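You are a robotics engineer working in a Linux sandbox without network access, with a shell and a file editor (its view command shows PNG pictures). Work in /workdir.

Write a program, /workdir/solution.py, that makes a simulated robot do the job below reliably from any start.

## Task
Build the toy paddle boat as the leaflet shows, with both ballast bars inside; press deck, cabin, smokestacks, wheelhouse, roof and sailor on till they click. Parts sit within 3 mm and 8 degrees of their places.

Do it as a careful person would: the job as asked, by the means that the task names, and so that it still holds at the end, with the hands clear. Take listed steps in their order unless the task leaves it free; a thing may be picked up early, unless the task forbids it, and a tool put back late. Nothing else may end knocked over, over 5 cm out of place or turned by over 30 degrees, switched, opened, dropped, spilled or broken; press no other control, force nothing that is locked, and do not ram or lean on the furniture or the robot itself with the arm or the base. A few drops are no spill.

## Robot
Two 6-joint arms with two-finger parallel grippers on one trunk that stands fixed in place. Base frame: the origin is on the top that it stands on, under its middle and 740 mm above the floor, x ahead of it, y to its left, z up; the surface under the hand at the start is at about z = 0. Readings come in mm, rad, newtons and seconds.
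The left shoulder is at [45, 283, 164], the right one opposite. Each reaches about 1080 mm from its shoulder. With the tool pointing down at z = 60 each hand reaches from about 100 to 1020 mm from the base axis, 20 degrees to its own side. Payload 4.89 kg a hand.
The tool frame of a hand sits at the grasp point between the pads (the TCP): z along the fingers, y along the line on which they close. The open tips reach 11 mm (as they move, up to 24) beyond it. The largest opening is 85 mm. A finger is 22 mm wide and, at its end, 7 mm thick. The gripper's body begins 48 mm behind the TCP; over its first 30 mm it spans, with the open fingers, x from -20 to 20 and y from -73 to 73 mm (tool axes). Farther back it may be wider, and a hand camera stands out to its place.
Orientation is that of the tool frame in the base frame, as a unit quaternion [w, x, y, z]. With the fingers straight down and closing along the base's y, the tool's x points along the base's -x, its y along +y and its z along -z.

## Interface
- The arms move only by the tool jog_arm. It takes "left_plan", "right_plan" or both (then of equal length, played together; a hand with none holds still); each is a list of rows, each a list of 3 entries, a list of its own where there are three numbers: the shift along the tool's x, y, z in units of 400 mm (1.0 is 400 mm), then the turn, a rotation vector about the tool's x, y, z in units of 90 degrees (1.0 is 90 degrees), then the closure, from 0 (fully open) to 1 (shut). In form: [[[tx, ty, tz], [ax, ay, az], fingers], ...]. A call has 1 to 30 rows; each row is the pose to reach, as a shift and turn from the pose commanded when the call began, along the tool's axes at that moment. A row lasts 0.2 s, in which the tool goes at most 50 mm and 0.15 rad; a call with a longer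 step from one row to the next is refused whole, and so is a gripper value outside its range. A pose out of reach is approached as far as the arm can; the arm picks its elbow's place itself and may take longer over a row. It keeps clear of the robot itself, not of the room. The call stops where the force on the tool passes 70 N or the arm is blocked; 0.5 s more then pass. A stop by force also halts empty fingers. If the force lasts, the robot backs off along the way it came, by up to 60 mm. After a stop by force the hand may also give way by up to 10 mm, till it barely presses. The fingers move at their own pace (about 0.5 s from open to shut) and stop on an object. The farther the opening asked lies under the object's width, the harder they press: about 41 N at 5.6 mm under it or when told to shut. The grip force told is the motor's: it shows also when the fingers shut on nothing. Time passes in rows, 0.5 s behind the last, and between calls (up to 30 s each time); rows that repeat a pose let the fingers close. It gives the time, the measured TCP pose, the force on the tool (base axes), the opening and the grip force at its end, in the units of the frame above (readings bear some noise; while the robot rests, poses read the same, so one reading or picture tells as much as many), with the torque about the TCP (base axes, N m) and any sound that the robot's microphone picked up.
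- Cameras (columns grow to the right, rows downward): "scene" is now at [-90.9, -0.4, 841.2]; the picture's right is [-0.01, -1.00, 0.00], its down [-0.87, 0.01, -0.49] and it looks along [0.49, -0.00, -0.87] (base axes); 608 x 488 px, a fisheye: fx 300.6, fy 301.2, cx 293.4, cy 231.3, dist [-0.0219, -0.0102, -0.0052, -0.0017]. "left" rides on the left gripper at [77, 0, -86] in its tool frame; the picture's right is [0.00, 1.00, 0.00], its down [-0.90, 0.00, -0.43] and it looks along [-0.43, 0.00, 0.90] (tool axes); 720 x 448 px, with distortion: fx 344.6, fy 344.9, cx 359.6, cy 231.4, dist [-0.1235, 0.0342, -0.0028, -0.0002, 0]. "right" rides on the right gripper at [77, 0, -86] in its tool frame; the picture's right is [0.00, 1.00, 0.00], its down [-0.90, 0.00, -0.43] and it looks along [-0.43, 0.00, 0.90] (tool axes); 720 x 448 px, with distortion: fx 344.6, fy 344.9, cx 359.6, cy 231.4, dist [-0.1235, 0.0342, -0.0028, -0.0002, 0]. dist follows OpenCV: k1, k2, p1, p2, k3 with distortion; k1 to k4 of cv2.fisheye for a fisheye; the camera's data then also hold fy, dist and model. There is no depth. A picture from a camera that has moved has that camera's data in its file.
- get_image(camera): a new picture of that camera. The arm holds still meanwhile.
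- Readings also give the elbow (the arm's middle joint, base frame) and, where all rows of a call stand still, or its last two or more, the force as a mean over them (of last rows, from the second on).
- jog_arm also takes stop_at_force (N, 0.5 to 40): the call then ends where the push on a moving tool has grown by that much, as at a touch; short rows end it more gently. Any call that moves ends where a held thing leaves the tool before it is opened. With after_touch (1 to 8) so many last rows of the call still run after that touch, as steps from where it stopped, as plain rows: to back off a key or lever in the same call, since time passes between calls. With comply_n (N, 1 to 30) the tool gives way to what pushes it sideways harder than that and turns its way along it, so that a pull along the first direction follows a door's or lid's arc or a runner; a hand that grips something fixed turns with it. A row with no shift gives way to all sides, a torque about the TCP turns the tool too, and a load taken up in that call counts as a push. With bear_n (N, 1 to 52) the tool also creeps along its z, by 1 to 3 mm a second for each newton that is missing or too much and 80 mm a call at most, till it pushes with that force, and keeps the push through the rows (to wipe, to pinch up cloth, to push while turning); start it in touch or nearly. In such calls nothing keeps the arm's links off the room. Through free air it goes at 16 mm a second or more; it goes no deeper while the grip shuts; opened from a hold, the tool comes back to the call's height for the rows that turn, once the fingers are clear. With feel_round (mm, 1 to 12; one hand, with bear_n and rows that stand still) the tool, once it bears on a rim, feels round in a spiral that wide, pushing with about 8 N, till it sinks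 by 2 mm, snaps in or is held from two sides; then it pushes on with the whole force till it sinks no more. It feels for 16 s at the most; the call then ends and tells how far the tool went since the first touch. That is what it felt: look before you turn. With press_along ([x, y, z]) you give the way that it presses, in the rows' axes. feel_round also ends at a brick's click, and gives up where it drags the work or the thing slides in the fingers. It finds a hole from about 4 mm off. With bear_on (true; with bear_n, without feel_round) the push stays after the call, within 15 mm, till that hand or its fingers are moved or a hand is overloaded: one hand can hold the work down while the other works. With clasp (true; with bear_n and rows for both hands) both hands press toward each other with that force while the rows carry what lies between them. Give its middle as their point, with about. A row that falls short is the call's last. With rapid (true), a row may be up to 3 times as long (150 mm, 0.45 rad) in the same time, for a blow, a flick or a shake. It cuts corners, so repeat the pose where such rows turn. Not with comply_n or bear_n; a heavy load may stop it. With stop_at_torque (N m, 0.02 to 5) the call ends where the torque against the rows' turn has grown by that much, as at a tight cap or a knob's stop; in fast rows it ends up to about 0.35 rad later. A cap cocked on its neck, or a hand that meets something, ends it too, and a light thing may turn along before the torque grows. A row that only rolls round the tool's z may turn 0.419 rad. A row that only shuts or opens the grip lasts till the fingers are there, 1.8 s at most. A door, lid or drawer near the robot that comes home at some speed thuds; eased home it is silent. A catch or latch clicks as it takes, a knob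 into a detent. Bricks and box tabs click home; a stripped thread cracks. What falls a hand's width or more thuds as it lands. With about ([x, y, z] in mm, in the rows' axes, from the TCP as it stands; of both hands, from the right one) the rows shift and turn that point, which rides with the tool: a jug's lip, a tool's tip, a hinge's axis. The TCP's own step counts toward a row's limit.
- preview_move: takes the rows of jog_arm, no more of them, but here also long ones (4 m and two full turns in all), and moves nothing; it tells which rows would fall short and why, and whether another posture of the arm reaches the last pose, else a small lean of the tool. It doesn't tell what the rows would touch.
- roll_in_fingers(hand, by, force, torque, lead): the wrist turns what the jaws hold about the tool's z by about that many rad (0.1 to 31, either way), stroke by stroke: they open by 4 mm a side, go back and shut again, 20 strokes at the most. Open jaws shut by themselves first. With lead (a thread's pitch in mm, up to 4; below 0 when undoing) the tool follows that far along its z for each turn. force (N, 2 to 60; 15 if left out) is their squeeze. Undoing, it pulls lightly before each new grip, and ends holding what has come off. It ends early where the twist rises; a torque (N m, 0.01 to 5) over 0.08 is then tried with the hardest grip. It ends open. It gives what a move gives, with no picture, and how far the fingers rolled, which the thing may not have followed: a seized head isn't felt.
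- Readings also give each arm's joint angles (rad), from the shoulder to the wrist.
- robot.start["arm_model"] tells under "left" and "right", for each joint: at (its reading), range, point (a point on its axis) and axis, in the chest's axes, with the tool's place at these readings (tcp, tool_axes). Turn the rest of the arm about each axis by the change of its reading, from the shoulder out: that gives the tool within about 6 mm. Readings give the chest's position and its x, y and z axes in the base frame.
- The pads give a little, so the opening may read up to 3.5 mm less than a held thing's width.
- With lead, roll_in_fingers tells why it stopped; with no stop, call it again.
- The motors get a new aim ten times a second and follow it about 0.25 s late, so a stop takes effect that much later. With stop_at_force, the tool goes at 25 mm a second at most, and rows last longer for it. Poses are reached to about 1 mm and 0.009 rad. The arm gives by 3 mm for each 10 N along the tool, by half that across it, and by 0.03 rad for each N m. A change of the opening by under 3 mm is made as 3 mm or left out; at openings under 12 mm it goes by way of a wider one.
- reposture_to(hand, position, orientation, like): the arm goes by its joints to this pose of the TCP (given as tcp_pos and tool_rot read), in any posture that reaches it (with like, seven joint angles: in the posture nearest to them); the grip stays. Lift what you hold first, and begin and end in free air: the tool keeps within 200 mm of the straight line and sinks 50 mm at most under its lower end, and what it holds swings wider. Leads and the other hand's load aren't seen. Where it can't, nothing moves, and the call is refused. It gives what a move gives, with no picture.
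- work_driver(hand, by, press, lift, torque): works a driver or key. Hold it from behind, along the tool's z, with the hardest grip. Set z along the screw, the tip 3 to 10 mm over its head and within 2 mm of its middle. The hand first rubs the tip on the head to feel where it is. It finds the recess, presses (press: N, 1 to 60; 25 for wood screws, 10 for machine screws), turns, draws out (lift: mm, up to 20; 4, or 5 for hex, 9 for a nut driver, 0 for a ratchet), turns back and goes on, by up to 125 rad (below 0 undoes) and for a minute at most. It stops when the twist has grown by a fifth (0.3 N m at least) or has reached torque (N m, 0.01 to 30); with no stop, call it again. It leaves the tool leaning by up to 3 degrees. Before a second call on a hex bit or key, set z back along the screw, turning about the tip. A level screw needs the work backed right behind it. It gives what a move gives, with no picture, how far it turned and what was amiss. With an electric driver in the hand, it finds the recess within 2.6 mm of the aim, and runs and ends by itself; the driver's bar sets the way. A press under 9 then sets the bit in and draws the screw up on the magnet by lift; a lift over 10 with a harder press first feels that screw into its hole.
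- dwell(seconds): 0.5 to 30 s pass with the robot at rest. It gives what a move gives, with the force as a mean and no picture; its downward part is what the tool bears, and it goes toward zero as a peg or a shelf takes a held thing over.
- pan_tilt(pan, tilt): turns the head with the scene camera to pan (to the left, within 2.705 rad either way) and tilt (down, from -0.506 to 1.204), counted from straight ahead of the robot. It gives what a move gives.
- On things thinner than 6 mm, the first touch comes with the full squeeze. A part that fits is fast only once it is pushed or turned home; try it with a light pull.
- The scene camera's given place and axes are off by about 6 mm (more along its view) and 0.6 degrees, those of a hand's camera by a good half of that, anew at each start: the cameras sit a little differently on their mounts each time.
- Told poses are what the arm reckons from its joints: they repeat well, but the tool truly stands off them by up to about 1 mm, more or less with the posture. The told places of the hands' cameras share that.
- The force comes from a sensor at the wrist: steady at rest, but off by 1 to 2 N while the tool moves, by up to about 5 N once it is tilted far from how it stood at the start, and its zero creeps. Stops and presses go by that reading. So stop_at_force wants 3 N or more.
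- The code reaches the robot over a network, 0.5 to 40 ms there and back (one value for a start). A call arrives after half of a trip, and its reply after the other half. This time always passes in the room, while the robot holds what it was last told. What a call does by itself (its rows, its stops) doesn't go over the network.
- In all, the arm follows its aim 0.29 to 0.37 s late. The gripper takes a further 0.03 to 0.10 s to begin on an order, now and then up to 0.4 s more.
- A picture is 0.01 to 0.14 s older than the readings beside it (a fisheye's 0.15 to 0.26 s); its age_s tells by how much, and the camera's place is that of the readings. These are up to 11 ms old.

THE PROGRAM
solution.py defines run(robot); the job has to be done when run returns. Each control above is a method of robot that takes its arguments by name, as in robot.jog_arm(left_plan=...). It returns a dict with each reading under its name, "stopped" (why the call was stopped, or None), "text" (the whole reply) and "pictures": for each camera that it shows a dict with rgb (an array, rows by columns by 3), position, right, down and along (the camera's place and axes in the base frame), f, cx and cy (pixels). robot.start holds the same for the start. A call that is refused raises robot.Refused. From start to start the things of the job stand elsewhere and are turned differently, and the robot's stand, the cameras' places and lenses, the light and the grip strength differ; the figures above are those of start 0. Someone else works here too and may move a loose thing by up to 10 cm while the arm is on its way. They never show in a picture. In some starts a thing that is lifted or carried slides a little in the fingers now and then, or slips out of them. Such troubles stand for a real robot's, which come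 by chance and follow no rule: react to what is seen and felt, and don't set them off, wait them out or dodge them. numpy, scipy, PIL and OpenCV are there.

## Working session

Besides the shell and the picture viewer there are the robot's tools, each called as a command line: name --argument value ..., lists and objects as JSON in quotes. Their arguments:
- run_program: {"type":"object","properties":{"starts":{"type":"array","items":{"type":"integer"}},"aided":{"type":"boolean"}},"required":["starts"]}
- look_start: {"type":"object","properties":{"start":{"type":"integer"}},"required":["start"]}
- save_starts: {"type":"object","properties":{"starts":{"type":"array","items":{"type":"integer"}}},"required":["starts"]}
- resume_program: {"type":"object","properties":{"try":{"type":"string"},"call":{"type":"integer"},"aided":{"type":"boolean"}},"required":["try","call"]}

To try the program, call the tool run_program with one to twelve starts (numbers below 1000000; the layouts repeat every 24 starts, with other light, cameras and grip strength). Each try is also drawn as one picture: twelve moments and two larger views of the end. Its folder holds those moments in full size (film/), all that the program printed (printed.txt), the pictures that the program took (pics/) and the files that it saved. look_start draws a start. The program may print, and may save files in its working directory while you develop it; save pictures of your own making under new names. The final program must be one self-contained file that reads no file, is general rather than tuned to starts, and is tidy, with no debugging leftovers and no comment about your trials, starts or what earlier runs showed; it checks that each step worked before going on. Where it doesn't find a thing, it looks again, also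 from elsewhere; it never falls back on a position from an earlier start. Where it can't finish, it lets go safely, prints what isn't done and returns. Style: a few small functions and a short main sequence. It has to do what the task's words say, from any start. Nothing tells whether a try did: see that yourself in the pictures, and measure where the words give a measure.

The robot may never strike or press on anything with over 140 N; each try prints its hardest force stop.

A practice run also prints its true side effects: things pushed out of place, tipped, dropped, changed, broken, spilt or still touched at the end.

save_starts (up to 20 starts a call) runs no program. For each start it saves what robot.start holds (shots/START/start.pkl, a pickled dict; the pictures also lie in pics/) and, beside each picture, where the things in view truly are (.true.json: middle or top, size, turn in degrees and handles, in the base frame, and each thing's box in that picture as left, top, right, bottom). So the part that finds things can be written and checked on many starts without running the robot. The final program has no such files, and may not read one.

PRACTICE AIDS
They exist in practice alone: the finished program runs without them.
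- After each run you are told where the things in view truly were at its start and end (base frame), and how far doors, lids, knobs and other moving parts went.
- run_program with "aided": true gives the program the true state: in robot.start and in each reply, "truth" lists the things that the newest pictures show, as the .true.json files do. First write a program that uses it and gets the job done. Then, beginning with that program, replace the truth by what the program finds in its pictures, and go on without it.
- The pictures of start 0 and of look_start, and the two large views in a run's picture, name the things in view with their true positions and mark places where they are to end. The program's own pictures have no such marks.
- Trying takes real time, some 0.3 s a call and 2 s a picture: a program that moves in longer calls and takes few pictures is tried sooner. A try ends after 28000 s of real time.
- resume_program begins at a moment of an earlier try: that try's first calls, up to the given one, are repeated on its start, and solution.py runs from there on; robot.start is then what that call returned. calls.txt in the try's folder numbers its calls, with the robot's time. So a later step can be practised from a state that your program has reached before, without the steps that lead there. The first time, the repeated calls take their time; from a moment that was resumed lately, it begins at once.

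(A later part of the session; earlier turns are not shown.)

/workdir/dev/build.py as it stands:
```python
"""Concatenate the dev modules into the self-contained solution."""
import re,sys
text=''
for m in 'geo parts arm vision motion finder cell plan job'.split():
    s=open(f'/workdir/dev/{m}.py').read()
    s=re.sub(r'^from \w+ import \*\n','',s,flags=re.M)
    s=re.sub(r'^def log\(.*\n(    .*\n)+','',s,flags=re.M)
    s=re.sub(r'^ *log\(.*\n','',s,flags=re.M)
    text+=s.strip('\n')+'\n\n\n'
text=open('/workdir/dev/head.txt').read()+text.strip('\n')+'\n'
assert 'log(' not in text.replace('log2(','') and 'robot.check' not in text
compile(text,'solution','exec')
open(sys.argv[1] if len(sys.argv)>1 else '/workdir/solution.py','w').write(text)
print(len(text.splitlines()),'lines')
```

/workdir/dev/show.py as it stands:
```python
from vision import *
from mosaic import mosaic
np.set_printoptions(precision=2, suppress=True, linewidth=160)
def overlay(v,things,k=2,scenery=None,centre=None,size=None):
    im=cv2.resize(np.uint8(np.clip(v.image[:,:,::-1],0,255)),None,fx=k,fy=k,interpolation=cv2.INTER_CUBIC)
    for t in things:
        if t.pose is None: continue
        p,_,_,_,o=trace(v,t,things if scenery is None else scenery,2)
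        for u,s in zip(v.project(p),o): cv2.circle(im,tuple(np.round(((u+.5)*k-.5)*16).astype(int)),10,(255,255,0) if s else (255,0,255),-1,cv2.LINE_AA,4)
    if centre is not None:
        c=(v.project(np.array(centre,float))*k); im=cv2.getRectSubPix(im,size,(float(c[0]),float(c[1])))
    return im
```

```bash
cd /workdir; cat dev/vision.py dev/finder.py; cat dev/devsolution.py dev/spy.py dev/lg
```

```text
from parts import *
from arm import *

# ---------------------------------------------------------------- pictures

BOARD_COLOUR = np.array([112.0, 126.0, 123.0])
HUES = {"red": (0, 13), "yellow": (53, 11), "orange": (26, 10), "green": (128, 28), "blue": (222, 20), "wood": (28, 14)}


def ramp(values, low, high):
    return np.clip((values - low) / (high - low), 0, 1)


class View:
    def __init__(self, picture, mount=np.eye(4), hand=np.empty((0, 3, 3))):
        left, _, right = np.linalg.svd(np.array([picture["right"], picture["down"], picture["along"]]).T)
        self.told, self.hand = pose(picture["position"], left @ right), hand
        self.pose = self.told @ mount
        self.focal, self.middle = np.array([picture["f"], picture["fy"]]), np.array([picture["cx"], picture["cy"]])
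        self.lens, self.fisheye = picture["dist"], picture["model"] == "fisheye"
        self.image = cv2.GaussianBlur(np.float32(picture["rgb"]), (0, 0), 0.6)
        self.tint(BOARD_COLOUR)

    def project(self, points):
        local = apply(inv(self.pose), points)
        flat = local[..., :2] / np.maximum(local[..., 2:], 1)
        square = (flat ** 2).sum(-1, keepdims=True) + 1e-12
        if self.fisheye:
            theta = np.arctan(np.sqrt(square))
            flat = flat / np.sqrt(square) * theta * np.polyval([*self.lens[::-1], 1], theta ** 2)
        else:
            k1, k2, p1, p2, k3 = self.lens
            radial = np.polyval([k3, k2, k1, 1], np.minimum(square, 2.5))
            flat = flat * (radial + 2 * (flat @ [p2, p1])[..., None]) + square * [p2, p1]
        return flat * self.focal + self.middle

    def inside(self, pixels):
        return ((pixels > 4) & (pixels < np.array(self.image.shape[1::-1]) - 5)).all(-1)

    def unobstructed(self, pixels):
        """In the picture and clear of the open fingers."""
        across, down = np.moveaxis((pixels - self.middle) / self.focal, -1, 0)
        return self.inside(pixels) & (self.fisheye | (down < 0.1) | ((abs(across) < 0.26) & (down < 0.49)))

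    def balance(self, board):
        """Take the board's colour for the measure of light and colour cast."""
        pixels = self.project(apply(board.pose, grid(*BOARD_SIZE, 10)))
        seen = sample(self.image, pixels[self.unobstructed(pixels)])
        seen = seen[np.ptp(seen, axis=1) < 0.3 * seen.max(1)]
        if len(seen) > 10:
            self.tint(np.median(seen, 0))

    def tint(self, board_colour):
        """Rate how much each pixel looks like each of COLOURS."""
        gain = BOARD_COLOUR / board_colour
        balanced = np.where(self.image.min(2, keepdims=True) > 245, gain.mean(), gain) * self.image
        hue, saturation, value = cv2.split(cv2.cvtColor(np.float32(balanced), cv2.COLOR_RGB2HSV))
        rates = {name: ramp(abs((hue - centre + 180) % 360 - 180), width + 6, width)
                 * ramp(saturation, 0.15, 0.35) * ramp(value, 15, 35) for name, (centre, width) in HUES.items()}
        rates["orange"] *= ramp(saturation, 0.36, 0.6) / 2 + ramp(value, 70, 130) / 2
        rates["board"] = ramp(balanced @ [-0.5, 1, -0.5] / (balanced.sum(2) + 1), 0.006, 0.018)
        grey = ramp(saturation, 0.33, 0.18)
        rates["white"] = grey * np.maximum(ramp(value, 145, 185), (1 - rates["board"]) * ramp(value, 80, 120))
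        rates["black"] = ramp(value, 90, 60)
        rates["steel"] = grey * np.maximum(1 - rates["board"], 0.3 + 0.7 * ramp(value, 145, 170))
        self.rates = np.stack([rates[name] for name in COLOURS]).astype(np.float32)

    def rate(self, colours, pixels):
        whole = np.clip(np.rint(pixels), 0, np.array(self.image.shape[1::-1]) - 1).astype(int)
        return self.rates[colours, whole[..., 1], whole[..., 0]]


def grid(half_x, half_y, spacing):
    x, y = np.meshgrid(np.arange(-half_x, half_x + 0.1, spacing), np.arange(-half_y, half_y + 0.1, spacing))
    return np.stack([x, y, 0 * x], -1)


def sample(image, pixels):
    flat = np.resize(np.float32(pixels), (np.size(pixels) // 2048 + 1, 1024, 2))
    values = cv2.remap(image, flat, None, cv2.INTER_CUBIC, borderMode=cv2.BORDER_REPLICATE)
    return values.reshape(-1, 3)[:np.size(pixels) // 2].reshape(*np.shape(pixels)[:-1], 3)


def contrast(difference):
    """The size of a colour difference, in which a mere change of brightness counts half."""
    return norm(difference - 0.5 * difference.mean(-1, keepdims=True))


# ---------------------------------------------------------------- fitting shapes to pictures

def hidden(eye, points, triangles):
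    a, b, c = np.float32(triangles - eye).transpose(1, 0, 2)
    normals = np.cross(b - a, c - a)
    depth = (normals * a).sum(1)
    a, b, c, normals, depth = (values[depth < 0] for values in (a, b, c, normals, depth))
    rays = np.float32(points - eye - 0.8 * unit(points - eye))
    within = (rays @ np.cross(a, b).T < 0) & (rays @ np.cross(b, c).T < 0) & (rays @ np.cross(c, a).T < 0)
    return (within & (rays @ normals.T < depth)).any(1)


def in_sight(view, thing, points, scenery):
    """Which of a thing's points neither the hand, the thing itself nor the scenery hides."""
    eye = view.pose[:3, 3]
    triangles = [view.hand, apply(thing.pose, thing.shape.triangles)]
    for other in scenery:
        if other is not thing and other.pose is not None:
            cones = sum(np.degrees(np.arcsin(min(1, t.shape.radius / norm(t.centre() - eye)))) for t in (thing, other))
            if angle(thing.centre() - eye, other.centre() - eye) < cones:
                triangles.append(apply(other.pose, other.shape.triangles))
    return view.inside(view.project(points)) & ~hidden(eye, points, np.vstack(triangles))


def trace(view, thing, scenery, reach):
    """Match a thing's visible edges to the picture's, up to `reach` pixels away.

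    Gives the edge points, how far each lies from its match (px), how that changes with the point's place,
    how strong the match is and whether the point is on the outline.
    """
    shape = thing.shape
    facing = ((apply(inv(thing.pose), view.pose[:3, 3]) - shape.edges[:, :1]) * shape.sides).sum(2) > 0
    outline = (facing[:, 0] != facing[:, 1]) | (facing.all(1) & shape.painted)
    visible = outline | (facing.all(1) & shape.creased)
    if shape.shiny:
        outline = visible = (facing & (shape.sides @ thing.pose[2, :3] > 0.85)).any(1)
    index = np.flatnonzero(visible[shape.edge_of])
    index = index[in_sight(view, thing, apply(thing.pose, shape.edge_points[index]), scenery)]
    points, ends = apply(thing.pose, shape.edge_points[index]), apply(thing.pose, shape.edges[shape.edge_of[index]])
    pixels = view.project(points)
    gradient = (view.project(points[:, None] + 0.01 * np.eye(3)) - pixels[:, None]) / 0.01
    along = unit(np.einsum("ni,nij->nj", ends[:, 1] - ends[:, 0], gradient))
    across = along @ [[0, 1], [-1, 0]]
    steps = np.arange(-reach - 1, reach + 1.01, 0.25)
    profile = sum(sample(view.image, (pixels + k * along)[:, None] + steps[:, None] * across[:, None]) for k in (-1, 0, 1)) / 3
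    slope = contrast(profile[:, 4:] - profile[:, :-4])
    before, peak, after, steps = slope[:, :-2], slope[:, 1:-1], slope[:, 2:], steps[3:-3]
    height = peak * ((peak >= after) & (peak > before))
    best = np.arange(len(index)), np.argmax(height * np.exp(-0.5 * (steps / reach) ** 2), 1)
    misses = steps[best[1]] + np.clip((before - after)[best] / (8 * (before - 2 * peak + after)[best] - 1e-6), -0.125, 0.125)
    return points, misses, np.einsum("nij,nj->ni", gradient, across), ramp(height[best], 3, 18), outline[shape.edge_of[index]]


def fit(things, views, scenery, spread, reaches=(5, 4, 3, 2, 1.5, 1.5), frame=None):
    """Move things as one till their edges match the views; `spread` (mm, rad) is what to expect in `frame`."""
    frame = pose(things[0].centre()) if frame is None else frame
    relative = [inv(frame) @ thing.pose for thing in things]
    stiffness, correction = 1 / np.square(spread), np.zeros(6)
    for reach in reaches:
        normal, pull, moved = np.diag(stiffness), -stiffness * correction, frame @ twist(correction)
        for view in views:
            points, misses, gradients, strength, outline = map(np.concatenate, zip(*(
                trace(view, thing, scenery, reach) for thing in things)))
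            weights = strength * np.where(outline, 1, 0.5) / (1 + (misses / (0.3 * reach)) ** 2)
            weights *= min(1, 60 / (weights.sum() + 1)) / 0.35 ** 2
            rows = np.c_[gradients @ frame[:3, :3], np.cross(points - moved[:3, 3], gradients) @ frame[:3, :3]]
            normal += rows.T @ (rows * weights[:, None])
            pull += rows.T @ (weights * misses)
        correction += np.linalg.solve(normal, pull)
        for thing, offset in zip(things, relative):
            thing.pose = frame @ twist(correction) @ offset


def evidence(thing, views, scenery):
    """The shares of a thing's visible edges and surface that the views bear out, and how much of it they show."""
    edges, paint, shown = [np.zeros(2)], [np.zeros(2)], 0
    points, normals, colours = thing.shape.skin
    points, normals = apply(thing.pose, points), normals @ thing.pose[:3, :3].T
    for view in views:
        _, misses, _, strength, outline = trace(view, thing, scenery, 2)
        weights = np.where(outline, 1, 0.5)
        edges.append([weights @ (strength * ramp(abs(misses), 1.6, 0.6)), weights.sum()])
        front = ((unit(view.pose[:3, 3] - points) * normals).sum(1) > 0.25) & (normals[:, 2] > (0.85 if thing.shape.shiny else -2))
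        seen = np.flatnonzero(front)[in_sight(view, thing, points[front], scenery)]
        paint.append([view.rate(colours[seen], view.project(points[seen])).sum(), len(seen)])
        shown = max(shown, len(seen) / max(1, front.sum()))
    return *(good / max(count, 10) for good, count in (np.sum(edges, 0), np.sum(paint, 0))), shown


def likeness(shape, poses, views, blur):
    """A quick rating of many poses by the contrast across the outline, taken `blur` mm to each side."""
    points, sides = shape.edge_points, shape.sides[shape.edge_of]
    total, count = np.zeros(len(poses)), np.zeros(len(poses))
    for view in views:
        eyes = np.einsum("pji,pj->pi", poses[:, :3, :3], view.pose[:3, 3] - poses[:, :3, 3])
        facing = np.tensordot(eyes, sides, (1, 2)) > (sides * points[:, None]).sum(2)
        if shape.shiny:
            facing &= np.tensordot(poses[:, 2, :3], sides, (1, 2)) > 0.85
        which, index = np.nonzero(facing[..., 0] != facing[..., 1])
        edges = shape.edges[shape.edge_of[index]]
        outward = unit(np.cross(edges[:, 1] - edges[:, 0], points[index] - eyes[which]))
        behind = sides[index, facing[which, index, 0].astype(int)] if shape.shiny else sides[index].sum(1)
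        outward *= blur * np.sign((outward * behind).sum(1))[:, None]
        inner, outer = (view.project(np.einsum("nij,nj->ni", poses[which, :3, :3], points[index] + way) + poses[which, :3, 3])
                        for way in (-outward, outward))
        colours = shape.colours[shape.edge_of[index], facing[which, index, 1].astype(int)]
        step = ramp(contrast(sample(view.image, inner) - sample(view.image, outer)), 4, 40)
        rating = view.rate(colours, inner) * (0.2 + step) - 0.2 * view.rate(colours, outer)
        seen = view.unobstructed(outer)
        total += np.bincount(which, rating * seen, len(poses))
        count += np.bincount(which, 0.1 + 0.9 * seen, len(poses))
    return total / np.maximum(count, 1)
from vision import *

# ---------------------------------------------------------------- finding things

ON_THE_LEVEL = (20, 20, 0.01, 1e-4, 1e-4, 0.2)
ANY_WAY = (8, 8, 0.5, 0.1, 0.1, 0.3)


def poses_round(frame, half_size, spacing, yaws, rest=np.eye(4)):
    spots = np.array([frame @ pose(spot) for spot in grid(*half_size, spacing).reshape(-1, 3)])
    return (spots[:, None] @ np.array([turn(Z, yaw) @ rest for yaw in yaws])).reshape(-1, 4, 4)


def best_of(thing, poses, views, blur):
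    ratings = likeness(thing.shape, poses, views, blur)
    thing.pose = poses[ratings.argmax()]
    return ratings.max()


def unclaimed(view, things, colour):
    """A copy of the view that shows a colour only where none of the things accounts for it."""
    claimed = np.zeros(view.image.shape[:2], np.uint8)
    alike = [COLOURS.index(c) for c in ("white", "black", "steel")] if colour >= COLOURS.index("white") else [colour]
    for thing in things:
        triangles = apply(thing.pose, thing.shape.triangles)
        ahead = (apply(inv(view.pose), triangles)[..., 2] > 20).all(1)
        claims = np.isin(thing.shape.paints, alike) | (thing.shape is LEAFLET)
        for claim in (False, True) if claimed.any() else (True,):
            for corners in view.project(triangles[ahead & (claims == claim)]):
                cv2.fillConvexPoly(claimed, np.int32(np.rint(corners)), int(claim))
    view = copy.copy(view)
    view.rates = view.rates.copy()
    view.rates[colour] *= 1 - cv2.dilate(claimed, np.ones((5, 5)))
    return view


def seeds(shape, views, spots, count):
    """The spots of a grid round which the views show most of a shape's telling colour."""
    total, seen = 0, 0
    for view in views:
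        pixels = view.project(spots)
        clear = view.unobstructed(pixels)
        total, seen = total + view.rate(shape.beacon[0], pixels) * clear, seen + clear
    blur = 0.25 * shape.radius / norm(spots[0, 1, :2] - spots[0, 0, :2])
    rates = cv2.GaussianBlur(np.float32(total / np.maximum(seen, 1)), (0, 0), blur)
    rates -= cv2.morphologyEx(rates, cv2.MORPH_OPEN, np.ones((int(10 * blur),) * 2))
    peaks = np.flatnonzero((rates >= cv2.dilate(rates, np.ones((7, 7)))) & (rates > 0.1))
    chosen = []
    for spot in spots.reshape(-1, 3)[peaks[np.argsort(-rates.flat[peaks])]]:
        if len(chosen) < count and all(norm(spot - known) > shape.radius for known in chosen):
            chosen.append(spot)
    return chosen


def showing(thing, views):
    return [view for view in views if view.unobstructed(view.project(thing.centre()))]


def quality(thing, views, scenery):
    edges, paint, shown = evidence(thing, views, scenery)
    return edges * min(1, 0.2 + paint) * min(1, shown / 0.3)


def guesses(part, views, area, rests):
    """Likely poses of a part that lies on a grid of spots, the likeliest first."""
    found, size, probe = [], part.shape.radius, Thing(part.name, part.shape)
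    for rest in rests:
        lift = 1.2 * apply(rest, part.shape.beacon[1])[2] * Z
        period = 360 / part.order if abs(rest[2, 2]) > 0.9 else 180 if part.reversible else 360
        for spot in seeds(part.shape, views, area + lift, 16):
            near = [view for view in views if view.unobstructed(view.project(spot))]
            for start in np.arange(0, period, 180):
                yaws = start + np.arange(0, min(period, 180), 15)
                best_of(probe, poses_round(pose(spot - lift), (size / 5,) * 2, size / 5, yaws, rest), near, 1.5 + size / 15)
                rough = pose(rotation=probe.pose[:3, :3]) @ pose(-part.shape.centre)
                finer = poses_round(pose(probe.centre()), (size / 7,) * 2, size / 14, (-8, -4, 0, 4, 8), rough)
                found.append((best_of(probe, finer, near, 1.5), probe.pose))
    return [where for _, where in sorted(found, key=first, reverse=True)]


def fit_from(start, thing, views, scenery, spread):
    """The quality and the pose of a fit that begins at `start`."""
    thing.pose = start
    fit([thing], showing(thing, views), scenery, spread, (8, 6, 5, 4, 3, 2, 2, 1.5))
    tilt = np.degrees(np.arccos(min(1, abs(thing.pose[2, :3]).max())))
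    return quality(thing, showing(thing, views), scenery) * (1 - 0.005 * tilt), thing.pose


def find(part, views, areas, scenery, rests, hops=0, spread=ANY_WAY):
    """Fit a part where it was, where the views suggest, and at random hops from the best fit; tells how good that is."""
    others = [thing for thing in scenery if thing is not part]
    views = [unclaimed(view, others, part.shape.beacon[0]) for view in views]
    starts = [part.pose] * (part.pose is not None)
    for area in areas:
        starts += guesses(part, views, area, rests)[:3 + 2 * len(rests)]
    best = max([(0, part.pose)] + [fit_from(start, part, views, others, spread) for start in starts], key=first)
    for hop in np.random.default_rng(0).normal(0, 2, (hops if best[0] > 0.05 else 0, 6)) / np.repeat([1, 0.8 * part.shape.radius], 3):
        centre = pose(apply(best[1], part.shape.centre))
        best = max(best, fit_from(centre @ twist(hop) @ inv(centre) @ best[1], part, views, others, spread), key=first)
    rating, part.pose = best
    return rating


def settle(part, views, board, scenery):
    """Lay a part that was fitted nearly level exactly on the board or the table, unless it lies across the board's edge."""
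    if part.order == ROUND and abs(part.pose[2, 2]) < 0.8:
        part.pose = part.pose @ turn(Z, np.degrees(np.arctan2(-part.pose[2, 0], part.pose[2, 1])))
    axis, centre = part.pose[:3, np.argmax(abs(part.pose[2, :3]))], pose(part.centre())
    axis = axis * np.sign(axis[2])
    level = centre @ turn(unit(np.cross(axis, Z)), angle(axis, Z)) @ inv(centre) @ part.pose
    corners, height = apply(level, part.shape.corners), floor(board, part.centre(), overhang=-6)
    gap = corners[:, 2].min() - height
    if angle(axis, Z) < 6 and abs(gap) < 6 and floor(board, corners).max() == height:
        part.pose = shift(z=-gap) @ level
        fit([part], views, scenery, (3, 3, 0.01, 1e-4, 1e-4, 0.1), (4, 3, 2, 1.5, 1.5))
import os,sys
os.environ['OMP_NUM_THREADS']=os.environ['OPENBLAS_NUM_THREADS']='1'
sys.path.insert(0,'/workdir/dev')
import job,numpy as np
from spy import Spy
np.set_printoptions(precision=2, suppress=True, linewidth=200)
def run(robot):
    spy=Spy(robot); init=job.Cell.__init__
    def hook(self,r): init(self,r); spy.cell=self
    job.Cell.__init__=hook
    job.run(spy)
"""Development wrapper round the robot: logs calls, keeps truth and pictures."""
import pickle,time,numpy as np
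SKIP=('t:','left_','right_','chest','head','left joints','right joints')
class Spy:
    def __init__(s,robot):
        s.r=robot; s.start=robot.start; s.Refused=robot.Refused; s.last=robot.start; s.n=0; s.pics=0; s.truth=robot.start.get('truth',[]); s.extra={}
        s.t0=time.time(); s.cell=None
    def world(s):
        c=s.cell
        return c and dict(poses=[t.pose for t in (c.board,c.leaflet,c.hull,*c.parts)],seats=[p.seat for p in c.parts],mounts={a.name:a.mount for a in c.arms},load=[c.parts.index(a.load) for a in c.arms if a.load])
    KEY={'ballast bar':'bar','paddle wheel':'paddle wheel','deck':'deck','cabin':'cabin','smokestack':'smokestack','wheelhouse':'boat wheelhouse','roof':'roof','life ring':'ring','sailor':'sailor','mast':'mast','hull':'hull'}
    def check(s,part):
        if part.pose is None: return 'nopose'
        c=part.centre(); T=[t for t in s.truth if s.KEY[part.name] in t['name']]
        if not T: return f'at {np.round(c,1)}'
        t=min(T,key=lambda t:np.linalg.norm(c-t['centre']))
        n=getattr(part,'order',1); dy=(np.degrees(np.arctan2(part.pose[1,0],part.pose[0,0]))-t['yaw']+180/n)%(360/n)-180/n
        return f'ERR {np.round(c-t["centre"],1)}'+(f' yaw {dy:.1f}' if n<5 and 'bar' not in part.name else '')
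    def __getattr__(s,name):
        def call(**kw):
            r=getattr(s.r,name)(**kw); s.n+=1
            if r.get('truth') and name=='get_image': s.truth=r['truth']
            if name=='get_image':
                s.pics+=1
                p=dict(r['pictures'][kw['camera']]); p['truth']=r.get('truth'); p['cam']=kw['camera']; p['call']=s.n
                p['read']={k:v for k,v in s.last.items() if k not in('pictures','truth','arm_model','text')}
                p.update(s.extra); p['world']=s.world() ; pickle.dump(p,open(f'v_{s.pics:03d}.pkl','wb'))
                line=f'picture {s.pics} {kw["camera"]}'
            else:
                s.last=r; h='left' if 'left_plan' in kw else 'right'
                rows=kw.get(h+'_plan',[])
                line=f'{name} {h[0]}{len(rows)} {({k:v for k,v in kw.items() if "plan" not in k}) or ""} t={r["t"]:.0f} {np.round(r[h+"_tcp_pos"],1)} F={np.round(r[h+"_force"],1)} w={r[h+"_grip_width"]} g={r[h+"_grasp_force"]} '+' | '.join(l for l in r['text'].split('\n') if l and not l.startswith(SKIP))
            with open('log.txt','a') as f: print(f'    #{s.n} [{time.time()-s.t0:.0f}s]',line,file=f)
            return r
        return call
#!/bin/bash
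# lg RUN[:START] : condensed log
d=$(ls -d /workdir/runs/$(printf %03d ${1%%:*})_start$( [[ $1 == *:* ]] && echo ${1##*:} || echo '*') | head -1)
awk '/^    #/{ if ($3=="picture") {p=p" P"$4; next}; if ($0 ~ /heard|leant|blocked|reach|left the|passed its limit|slip/) {s=$0; sub(/stops so far[^|]*/,"",s); sub(/; the commanded pose.*/,"",s); gsub(/  +/," ",s); print substr(s,1,200)}; c=$1; next} {gsub(/  +/," "); print c p, $0; p=""}' $d/log.txt
```

```bash
cd /workdir; python dev/build.py; wc -l solution.py; grep -n "log(" solution.py | head; dev/lg 19:20 | grep -n -i -A60 "examine roof" | cut -c1-190 | head -120
```

```text
1571 lines
1571 solution.py
175:#401 P86 P87 examine roof 0.67 ERR [ 0.1 0.9 -0.6] yaw 1.8 seat None
176-#401 plan roof 9.6 9.6
177-#404 P88 hover roof [0.86 0.97 0.96] [-0.22 -0.27 0.06] ERR [-0.1 0.6 -0.6] yaw 1.8
178-#407 closed [ 0.05 -0.03 -0. ] 40.0
179-#412 P89 grip roof [ 0.69 0.49 0.18 -0.03 0.48 -0.01 -0.03] [0.99 0.15 0.71] ERR [-0.5 -0.7 1.7] yaw 0.7
180-#412  boat [ 0.25 -0.06 0.07 -0.02 0.05 0.04] [0.8 0.97 0.18] ERR [0.5 0.5 0.1] yaw 0.5
181-#415 P90 grip roof [ 0.7 0.34 0. 0.01 -0.03 0.01 0.11] [0.03 0.17 0.03] ERR [-1. -0.5 1.5] yaw 0.8
182-#415  boat [ 0.07 0.08 0.05 -0.01 0.01 0.01] [0.81 0.98 0.16] ERR [0.5 0.6 0.2] yaw 0.5
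183-#418 down [-0.46 -0.29 6.77] True
184-#419 felt [-3.66 1.51 6.27] False
185-#419 SETBACK the roof does not go into its place
186-#422 P91 grip roof [ 0.72 0.38 -0.1 -0.08 0.38 -0.09 -0.04] [0.2 0.15 0.16] ERR [-1. 0. 0.7] yaw 0.3
187-#425 P92 grip roof [ 0.54 0.34 -0.08 -0.09 0.02 -0.1 -0.11] [0.14 0.03 0.11] ERR [-1.2 0.1 0.6] yaw 0.3
188-#428 down [ 0.07 -0.68 1.53] True
189:#435 P93 P94 examine roof 0.67 ERR [-0.4 0.3 -0.3] yaw 0.7 seat None
190-#442 P95 P96 find boat 0.48386485099828347
191-#442  boat [-0.31 2.81 -4.3 4.62 0.32 0.22] [0.49 0.93 0.29] ERR [-1.2 1.2 -2.8] yaw 0.6
192:#450 P97 P98 examine roof 0.82 ERR [-0.2 0. -0.3] yaw 0.8 seat None
193-#450 plan roof 8.9 8.9
194-#453 P99 hover roof [0.88 0.96 0.96] [-0.32 -0.13 -0.15] ERR [-0.5 -0.1 -0.4] yaw 0.7
195-#456 closed [-0.62 -0.43 -0.6 ] 40.0
196-#461 P100 grip roof [ 0.96 0.17 -0.02 0.06 0.17 -0.02 0.05] [-0.08 0.13 -0.07] ERR [ 0.3 0.7 -0.4] yaw -0.1
197-#461  boat [-0.03 0.75 -0.36 -0.03 0.01 0.11] [0.49 0.94 0.16] ERR [-1.7 1.7 -3.1] yaw 0.7
198-#464 P101 grip roof [0.82 0.26 0.11 0.16 0.26 0.1 0.15] [0.24 0.44 0.17] ERR [-0.9 0.5 -0.6] yaw -0.1
199-#464  boat [ 0.01 1.21 0.09 0.02 -0.01 0.56] [0.29 0.92 0.16] ERR [-2.5 2.4 -3. ] yaw 1.2
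200-#471 P102 P103 find boat 0.46797748016565655
201-#471  boat [ 0.38 2.67 -2.73 4.27 -0.15 0.28] [0.56 0.94 0.28] ERR [-0.9 1.7 -2.6] yaw 0.6
202-#474 P104 grip roof [0.83 0. 0.02 0.06 0.01 0.01 0.06] [-0.34 -0.06 -0.22] ERR [-0.4 0.2 0.1] yaw 0.7
203-#477 P105 grip roof [0.86 0.24 0.12 0.17 0.24 0.12 0.17] [0.02 0.1 0. ] ERR [-0.2 0.5 -0.6] yaw 0.7
204-#480 down [0.21 0.55 8.32] True
205-#481 felt [-8.09 -0.15 5.12] False
206-#481 SETBACK the roof does not go into its place
207- #483 [1101s] jog_arm r13 t=987 [420.4 197.5 96.9] F=[-1.4 -0.2 -1.3] w=31.3 g=0.0 stopped in row 13 (right hand): the held thing left the tool
208-#483 SETBACK the roof slipped out of the fingers
209-#490 P106 P107 search roof 0.73 ERR [0.1 0.8 0.5] yaw -0.6
210:#497 P108 P109 examine roof 0.66 ERR [-0.1 0.4 -0.3] yaw 0.2 seat None
211-#503 P110 P111 find boat 0.4696739838218284
212-#503  boat [-0.03 3.12 -2.4 4.58 -0.12 0.1 ] [0.64 0.92 0.29] ERR [-1.1 1.9 -2.9] yaw 0.4
213-#510 P112 P113 search roof 0.77 ERR [-0. 0.4 0.1] yaw 0.1
214:#517 P114 P115 examine roof 0.7 ERR [-0. 0.5 -0.3] yaw 0.1 seat None
215-#517 plan roof 10.1 10.1
216-#520 P116 hover roof [0.61 1. 0.96] [ 0.16 -0.03 -0.1 ] ERR [ 0.1 0.5 -0.4] yaw 0.1
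217-#523 closed [ 0.5 -0.24 -0.19] 40.0
218-#527 P117 grip roof [ 0.96 0.2 -0.02 0.07 0.2 -0.02 0.07] [-0.1 0.15 -0.08] ERR [-0.2 0.1 -0. ] yaw 0.1
219-#527  boat [-0.15 1.34 -0.27 -0.13 0.11 0.88] [0.22 0.93 0.16] ERR [-2. 2.5 -3.1] yaw 1.3
220-#533 P118 P119 find boat 0.41682646117316735
221-#533  boat [ 0.43 2.65 -2.72 4.29 -0.01 0.26] [0.55 0.92 0.26] ERR [ 0. 2. -2.6] yaw 0.6
222-#537 P120 grip roof [ 0.95 0. -0. 0.08 0. -0. 0.08] [-0.21 0.09 -0.13] ERR [ 0.1 0.3 -0.4] yaw -0.3
223-#541 P121 grip roof [0.95 0.16 0.1 0.11 0.16 0.1 0.12] [0.11 0. 0.06] ERR [ 0. 0.2 -0.4] yaw -0.3
224-#544 down [0.53 0.63 8.6 ] True
225-#545 felt [-5.57 8.33 4.8 ] False
226-#545 SETBACK the roof does not go into its place
227-#549 P122 grip roof [ 0.8 -0.11 -0.03 0.02 -0.03 -0.04 0.02] [-0.3 0.25 -0.21] ERR [ 0. 1. -0.4] yaw 0.0
228-#553 P123 grip roof [ 0.63 0. -0.11 -0.04 0. -0.11 -0.04] [ 0.05 -0.29 0.04] ERR [-0.7 0. -0.4] yaw -0.2
229-#556 down [-0.12 -0.12 0.22] True
230:#563 P124 P125 examine roof 0.83 ERR [-0.6 0.9 -0.3] yaw 1.0 seat None
231-#570 P126 P127 find boat 0.4828937869027849
232-#570  boat [ 0.38 2.22 -4.43 4.12 -0.51 -0.34] [0.51 0.93 0.3 ] ERR [-0.5 1.3 -2.6] yaw 0.3
233:#578 P128 P129 examine roof 0.69 ERR [-0.5 0.8 -0.3] yaw 0.6 seat None
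234-#578 plan roof 10.7 10.7
235-#582 P130 hover roof [0.79 1. 0.96] [-0.13 -0.13 -0.07] ERR [-0.6 0.7 -0.4] yaw 0.8
236-#585 closed [0.2 0.19 0.2 ] 40.0
237-#589 P131 grip roof [ 0.69 0.53 0.23 -0. 0.53 0.23 -0. ] [0.92 0.44 0.69] ERR [-0.4 -0.1 0.9] yaw -0.3
238-#589  boat [-0.44 0.81 -0.44 0. 0.16 0.27] [0.51 0.93 0.16] ERR [-1.3 1.5 -3. ] yaw 0.5
239-#592 P132 grip roof [0.8 0.17 0.13 0.12 0.16 0.13 0.12] [-0.01 0.28 0.04] ERR [-0.3 0.1 0.6] yaw 0.4
240-#592  boat [ 0.15 0.75 -0.23 -0.12 -0.06 0.44] [0.42 0.93 0.16] ERR [-1.6 2. -3.3] yaw 1.0
241-#595 down [-0.14 0.68 10.49] True
242-#596 felt [-2.44 3.58 5.69] False
243-#596 SETBACK the roof does not go into its place
244-#601 P133 grip roof [ 0.72 0.29 -0.01 0. 0.29 -0.11 0.01] [ 0.21 -0.14 0.19] ERR [-0.9 0.9 1.1] yaw 0.5
245-#605 P134 grip roof [ 0.47 -0.01 -0.14 -0.08 -0.01 -0.13 -0.08] [-0.15 -0.01 -0.09] ERR [-0.6 1.2 0.4] yaw -0.1
246-#608 down [-0.16 -0.13 1.26] True
247:#616 P135 P136 examine roof 0.8 ERR [-0.8 0.2 -0.3] yaw 0.7 seat None
248-#623 P137 P138 find boat 0.43596205175542213
249-#623  boat [ 0. 2.78 -3.05 4.66 -0.22 0.18] [0.44 0.85 0.29] ERR [-1.5 1.7 -2.7] yaw 0.7
250:#631 P139 P140 examine roof 0.65 ERR [-0.5 0.6 -0.3] yaw 0.8 seat None
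251-#631 plan roof 15.5 15.5
252-#635 P141 hover roof [0.82 0.49 0.96] [-0.02 -0.29 -0.39] ERR [-0.5 0.3 -0.7] yaw 0.7
253-#638 closed [-0.04 -0.16 0. ] 40.0
254- #640 [1555s] jog_arm r7 t=1335 [ 284.8 -148.8 179.8] F=[-0.8 -1. -1. ] w=29.2 g=0.1 heard: thud | stopped in row 7 (right hand): the held thing left the tool
255-#640 SETBACK the roof slipped out of the fingers
256- #641 [1556s] jog_arm r2 t=1336 [ 284.9 -148.9 197.6] F=[-0.9 -0.8 -1.8] w=32.0 g=0.1 heard: thud, thud
257-#647 P142 P143 search roof 0.03 ERR [-591.3 283.9 755.3] yaw -8.0
258-#657 P144 P145 P146 survey roof 0.31 ERR [-678. 432.5 764. ] yaw -1.3
259-#657 survey mast 0.18 ERR [ 121.7 -123.5 -9.1]
260-#657 survey sailor 0.88 ERR [ 1.2 1.1 -0.7]
261-#657 survey life ring 0.62 ERR [ 0.6 0.8 -0.1]
262:#664 P147 P148 examine roof 0.1 ERR [-690. 448. 765.] yaw -18.1 seat None
263-#664 SETBACK the roof is not to be found
264-#675 P149 P150 P151 survey roof 0.14 ERR [-673.1 437.1 764. ] yaw 21.4
265-#675 survey mast 0.83 ERR [ 0.1 0.5 -0. ]
266-#675 survey sailor 0.82 ERR [-0.5 1.2 0.3]
267-#675 survey life ring 0.72 ERR [-0.4 0.6 0.8]
268-#675 SETBACK the roof is not to be found
269-#687 P152 P153 P154 survey roof 0.12 ERR [-675.2 430.2 762.8] yaw 21.0
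270-#687 survey mast 0.7 ERR [ 1.5 -0.9 0. ]
271-#687 survey sailor 0.73 ERR [ 0.5 1.4 -0.5]
272-#687 survey life ring 0.62 ERR [-0.3 0.8 1. ]
273-#687 SETBACK the roof is not to be found
274-#699 P155 P156 P157 survey roof 0.14 ERR [-665.6 443.7 764.9] yaw -42.1
275-#699 survey mast 0.66 ERR [ 0. -0. -0.5]
276-#699 survey sailor 0.7 ERR [ 0.4 0.7 -0.7]
277-#699 survey life ring 0.58 ERR [ 0.4 -0.1 0.2]
278-#699 SETBACK the roof is not to be found
279-#710 P158 P159 P160 survey roof 0.17 ERR [-693.7 422.8 764.2] yaw -40.5
280-#710 survey mast 0.66 ERR [ 0.4 -0.3 0.8]
281-#710 survey sailor 0.82 ERR [ 0.6 0.8 -0.9]
282-#710 survey life ring 0.69 ERR [1. 0.5 1.5]
283-#710 SETBACK the roof is not to be found
284-#728 P161 P162 P163 survey roof 0.17 ERR [-684.4 422.1 763.3] yaw 44.7
285-#728 survey mast 0.55 ERR [ 0.8 -1.4 0.6]
286-#728 survey sailor 0.67 ERR [ 0.7 0.4 -1.5]
287-#728 survey life ring 0.67 ERR [-0.2 0.1 -0.3]
288-#728 SETBACK the roof is not to be found
289-#738 P164 P165 P166 survey roof 0.15 ERR [-686.6 425.8 763.9] yaw -21.3
290-#738 survey mast 0.74 ERR [ 0.8 0.9 -1.2]
291-#738 survey sailor 0.82 ERR [-0.1 0.5 -1.5]
292-#738 survey life ring 0.72 ERR [-0.3 -0.2 -0.5]
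293-#738 SETBACK the roof is not to be found
294-#748 P167 P168 P169 survey roof 0.16 ERR [-683.7 419.7 764. ] yaw 36.8
```

run_program --starts '[45]'

```text
start 45: the program ran to its end; ended at 1075 s after 521 calls; force stops 0; side effects: none; picture: runs/020_start45/film.png
truly, at the start (base frame, mm): steel ballast bar middle [246.0, -116.0, 16.0], turned -85.0 degrees; steel ballast bar middle [325.0, -102.0, 16.0], turned 28.0 degrees; paddle wheel middle [198.0, -241.0, 28.0], turned 45.0 degrees; toy life ring middle [272.0, -167.0, 14.0], turned -175.0 degrees; boat mast middle [438.0, -35.0, 42.0], turned 45.0 degrees; boat deck middle [132.0, -102.0, 22.0], turned 45.0 degrees; boat cabin middle [445.0, 251.0, 27.0], turned 118.0 degrees; boat smokestack middle [402.0, -96.0, 17.0], turned 15.0 degrees; boat smokestack middle [615.0, 140.0, 17.0], turned -166.0 degrees; boat wheelhouse middle [436.0, 33.0, 25.0], turned -27.0 degrees; wheelhouse roof middle [586.0, 226.0, 14.0], turned 61.0 degrees; toy sailor middle [559.0, 35.0, 18.0], turned 92.0 degrees; paddle boat leaflet middle [178.0, 236.0, 133.0], turned 39.0 degrees; paddle boat hull middle [333.0, 36.0, 25.0], turned 45.0 degrees; paddle boat work board middle [346.0, -7.0, 13.0], turned 45.0 degrees
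truly, at the end (base frame, mm): steel ballast bar middle [357.0, 61.0, 20.0], turned 45.0 degrees; steel ballast bar middle [315.0, 19.0, 20.0], turned 45.0 degrees; paddle wheel middle [264.0, -32.0, 33.0], turned 46.0 degrees; toy life ring middle [371.0, 75.0, 50.0], turned 150.0 degrees; boat mast middle [393.0, 97.0, 78.0], turned 66.0 degrees; boat deck middle [351.0, 55.0, 49.0], turned 45.0 degrees; boat cabin middle [332.0, 35.0, 63.0], turned 45.0 degrees; boat smokestack middle [324.0, 12.0, 93.0], turned -48.0 degrees; boat smokestack middle [308.0, 28.0, 93.0], turned 78.0 degrees; boat wheelhouse middle [345.0, 49.0, 89.0], turned -44.0 degrees; wheelhouse roof middle [345.0, 49.0, 103.0], turned 135.0 degrees; toy sailor middle [296.0, -1.0, 64.0], turned -164.0 degrees
Setback: the sailor has been moved.
```

View /workdir/runs/020_start45/film.png

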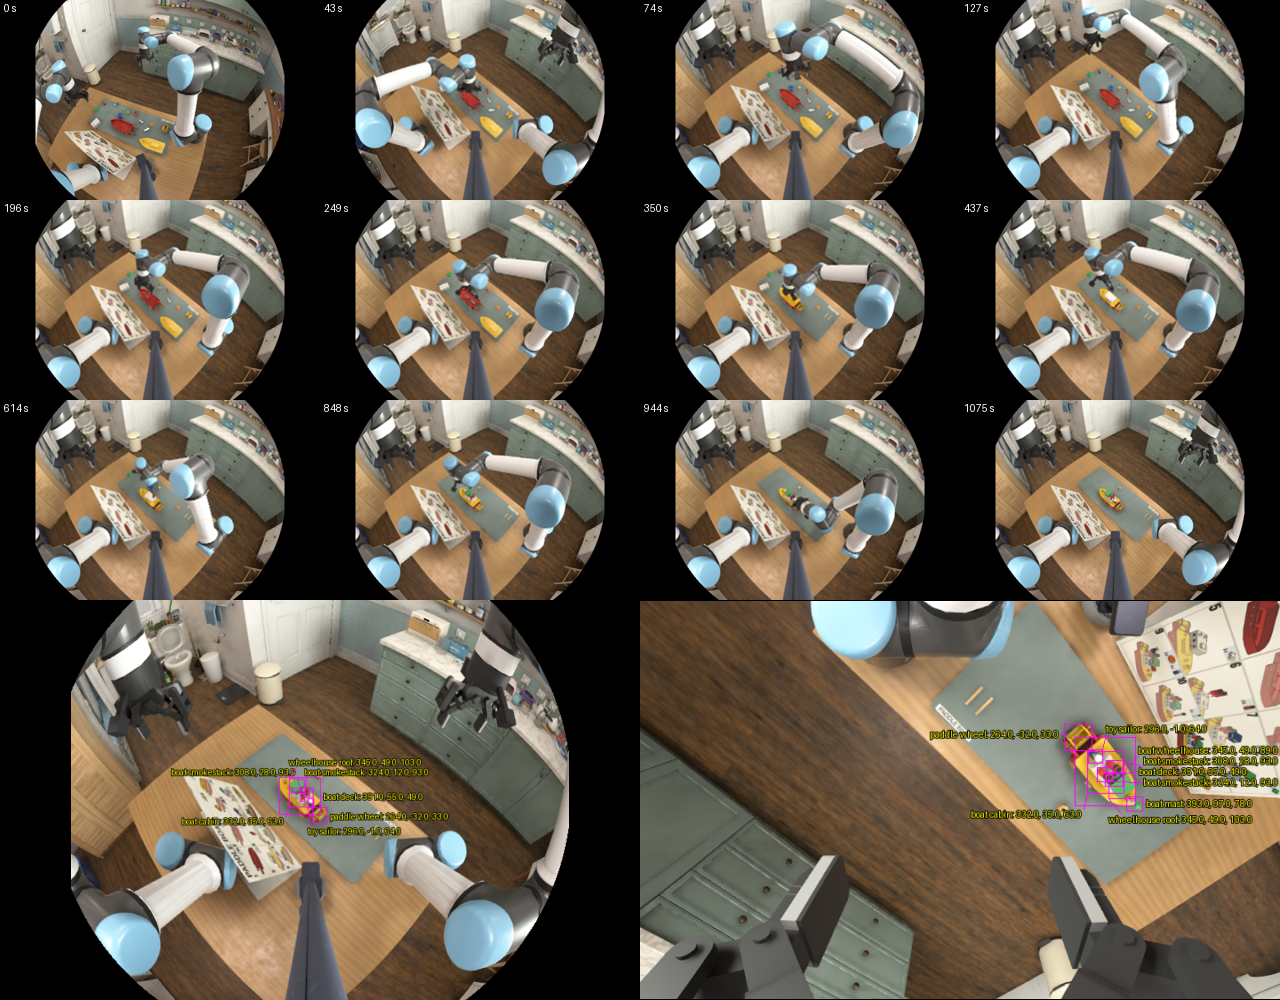

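```bash
cd /workdir; cp solution.py v/solution_020.py; python dev/look.py 19:20 89:8 90:8 95 96; ls runs/020_start45 runs/020_start45/pics | head -20
```

```text
runs/020_start45:
calls.txt
film
film.png
pics
printed.txt
solution.py

runs/020_start45/pics:
000_left.json
000_left.png
000_right.json
000_right.png
000_scene.json
000_scene.png
009_scene.json
009_scene.png
013_left.json
013_left.png
017_left.json
```

View /workdir/v/a.png

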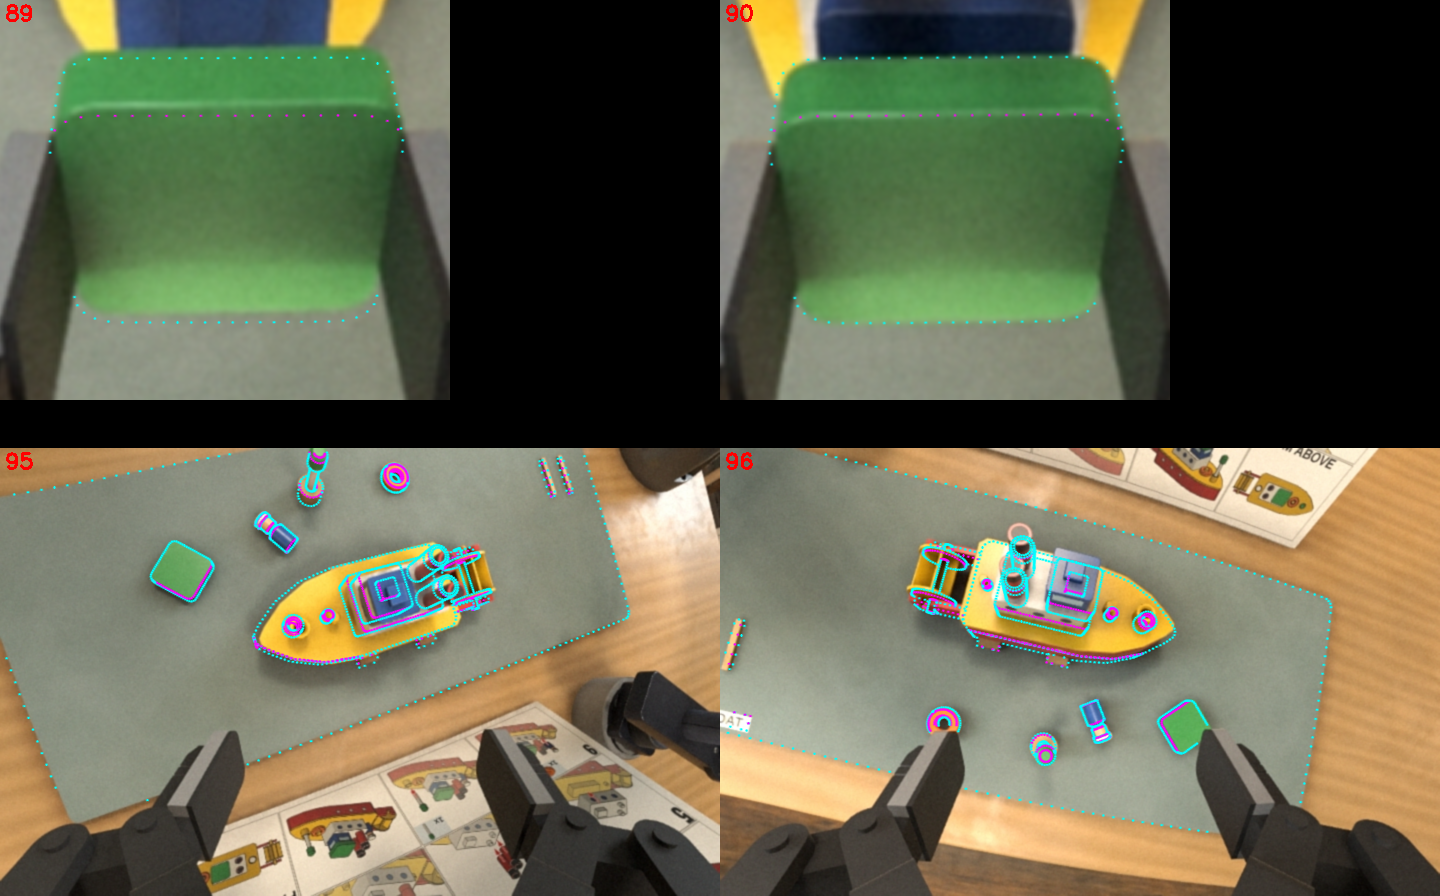

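```bash
cd /workdir; sed -n '/#401 /,/#422 /p;' runs/019_start20/log.txt | sed 's/stops so far[^|]*//' | cut -c1-210 | head -50;  sed -n '/#631 /,/#641 /p;' runs/019_start20/log.txt | sed 's/stops so far[^|]*//' | cut -c1-210
```

```text
    #401 [834s] dwell r0 {'seconds': 0.5} t=801 [647.5 214.3 106.1] F=[-0.7 -0.4 -0.5] w=85.3 g=0.0 
    #402 [834s] picture 87 right
examine roof 0.67 ERR [ 0.1  0.9 -0.6] yaw 1.8 seat None
plan roof 9.6 9.6
    #403 [838s] jog_arm r6  t=805 [636.  195.9  81.2] F=[-0.6  0.1 -0.1] w=51.1 g=0.0 
    #404 [838s] dwell r0 {'seconds': 0.5} t=806 [636.1 195.8  81.1] F=[-1.   0.  -0.5] w=51.1 g=0.1 
    #405 [839s] picture 88 right
hover roof [0.86 0.97 0.96] [-0.22 -0.27  0.06] ERR [-0.1  0.6 -0.6] yaw 1.8
    #406 [842s] jog_arm r17 {'stop_at_force': 4} t=810 [630.8 197.8  31.2] F=[-1.  -0.6 -0.7] w=51.1 g=0.0 
    #407 [844s] jog_arm r1  t=812 [630.9 198.   31.6] F=[-2.1 -0.9  1.3] w=40.0 g=32.5 
closed [ 0.05 -0.03 -0.  ] 40.0
    #408 [845s] jog_arm r4 {'stop_at_force': 12} t=813 [630.4 197.5  39.7] F=[-0.9 -1.  -1.6] w=40.0 g=32.4 
    #409 [847s] jog_arm r2  t=814 [630.6 197.4  86. ] F=[-0.3 -0.7 -1.1] w=40.0 g=32.8 
    #410 [855s] jog_arm r30  t=821 [349.8  48.5 153.7] F=[-0.8 -0.2 -2. ] w=40.0 g=32.6 
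    #411 [855s] jog_arm r1  t=822 [340.4  43.9 157.9] F=[ 0.  -1.  -1.8] w=40.0 g=32.4 
    #412 [857s] dwell r0 {'seconds': 0.5} t=822 [340.4  43.9 157.8] F=[ 0.3 -0.9 -1.8] w=40.0 g=32.3 
    #413 [857s] picture 89 right
grip roof [ 0.69  0.49  0.18 -0.03  0.48 -0.01 -0.03] [0.99 0.15 0.71] ERR [-0.5 -0.7  1.7] yaw 0.7
  boat [ 0.25 -0.06  0.07 -0.02  0.05  0.04] [0.8  0.97 0.18] ERR [0.5 0.5 0.1] yaw 0.5
    #414 [861s] jog_arm r8 {'stop_at_force': 4} t=825 [341.1  44.  135.6] F=[-0.7 -0.6 -0.6] w=40.0 g=32.5 
    #415 [862s] dwell r0 {'seconds': 0.5} t=826 [341.1  43.9 135.6] F=[-0.5 -0.7 -0.8] w=40.0 g=32.1 
    #416 [863s] picture 90 right
grip roof [ 0.7   0.34  0.    0.01 -0.03  0.01  0.11] [0.03 0.17 0.03] ERR [-1.  -0.5  1.5] yaw 0.8
  boat [ 0.07  0.08  0.05 -0.01  0.01  0.01] [0.81 0.98 0.16] ERR [0.5 0.6 0.2] yaw 0.5
    #417 [865s] jog_arm r2  t=828 [342.1  44.1 132.7] F=[-0.8 -0.9 -0.8] w=40.0 g=32.4 
    #418 [868s] jog_arm r19 {'stop_at_force': 4} t=830 [341.1  43.9 129.9] F=[-1.3 -1.  -0.7] w=40.0 g=32.4 stopped in row 6 (right hand): the force on the tool changed by as much as was asked; the commanded po
down [-0.46 -0.29  6.77] True
    #419 [914s] jog_arm r2 {'bear_n': 9, 'feel_round': 4, 'press_along': [np.float64(0.2680777214414537), np.float64(-0.00483206860176269), np.float64(0.963385170313404)]} t=847 [337.9  45.7 129.4] F=[-2.7  1.8
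felt [-3.66  1.51  6.27] False
SETBACK the roof does not go into its place
    #420 [917s] jog_arm r4  t=848 [338.6  44.3 156.7] F=[-0.7 -0.5 -1.3] w=40.0 g=32.4 
    #421 [922s] jog_arm r10  t=851 [492.7  92.6 119.1] F=[-1.3 -1.7 -1.4] w=40.0 g=32.5 
    #422 [923s] dwell r0 {'seconds': 0.5} t=852 [492.4  92.3 119. ] F=[-1.3 -1.3 -1.4] w=40.0 g=32.5 
    #631 [1532s] dwell r0 {'seconds': 0.5} t=1314 [ 287.4 -139.5  114.1] F=[-0.5 -0.1 -1.6] w=85.3 g=0.0 
    #632 [1533s] picture 140 right
examine roof 0.65 ERR [-0.5  0.6 -0.3] yaw 0.8 seat None
plan roof 15.5 15.5
    #633 [1539s] jog_arm r30  t=1322 [ 285.6 -146.5   94.2] F=[-1.4 -0.3 -0.4] w=51.1 g=0.0 
    #634 [1542s] jog_arm r12  t=1325 [ 285.8 -150.1   85.5] F=[-0.6 -0.9 -1. ] w=51.1 g=0.1 
    #635 [1542s] dwell r0 {'seconds': 0.5} t=1326 [ 285.7 -150.    85.4] F=[-0.6 -0.8 -0.9] w=51.1 g=0.0 
    #636 [1543s] picture 141 right
hover roof [0.82 0.49 0.96] [-0.02 -0.29 -0.39] ERR [-0.5  0.3 -0.7] yaw 0.7
    #637 [1546s] jog_arm r17 {'stop_at_force': 4} t=1330 [ 285.6 -149.3   35.6] F=[-1.4 -1.4 -0.8] w=51.1 g=0.0 
    #638 [1549s] jog_arm r1  t=1332 [ 285.6 -149.3   35.9] F=[-0.7 -0.2 -0.5] w=40.0 g=32.3 
closed [-0.04 -0.16  0.  ] 40.0
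    #639 [1552s] jog_arm r4 {'stop_at_force': 12} t=1333 [ 285.3 -149.4   44.6] F=[-0.5 -0.7 -0.8] w=40.0 g=32.5 
    #640 [1555s] jog_arm r7  t=1335 [ 284.8 -148.8  179.8] F=[-0.8 -1.  -1. ] w=29.2 g=0.1 heard: thud | stopped in row 7 (right hand): the held thing left the tool; the commanded pose is now the measured one
SETBACK the roof slipped out of the fingers
    #641 [1556s] jog_arm r2  t=1336 [ 284.9 -148.9  197.6] F=[-0.9 -0.8 -1.8] w=32.0 g=0.1 heard: thud, thud
```

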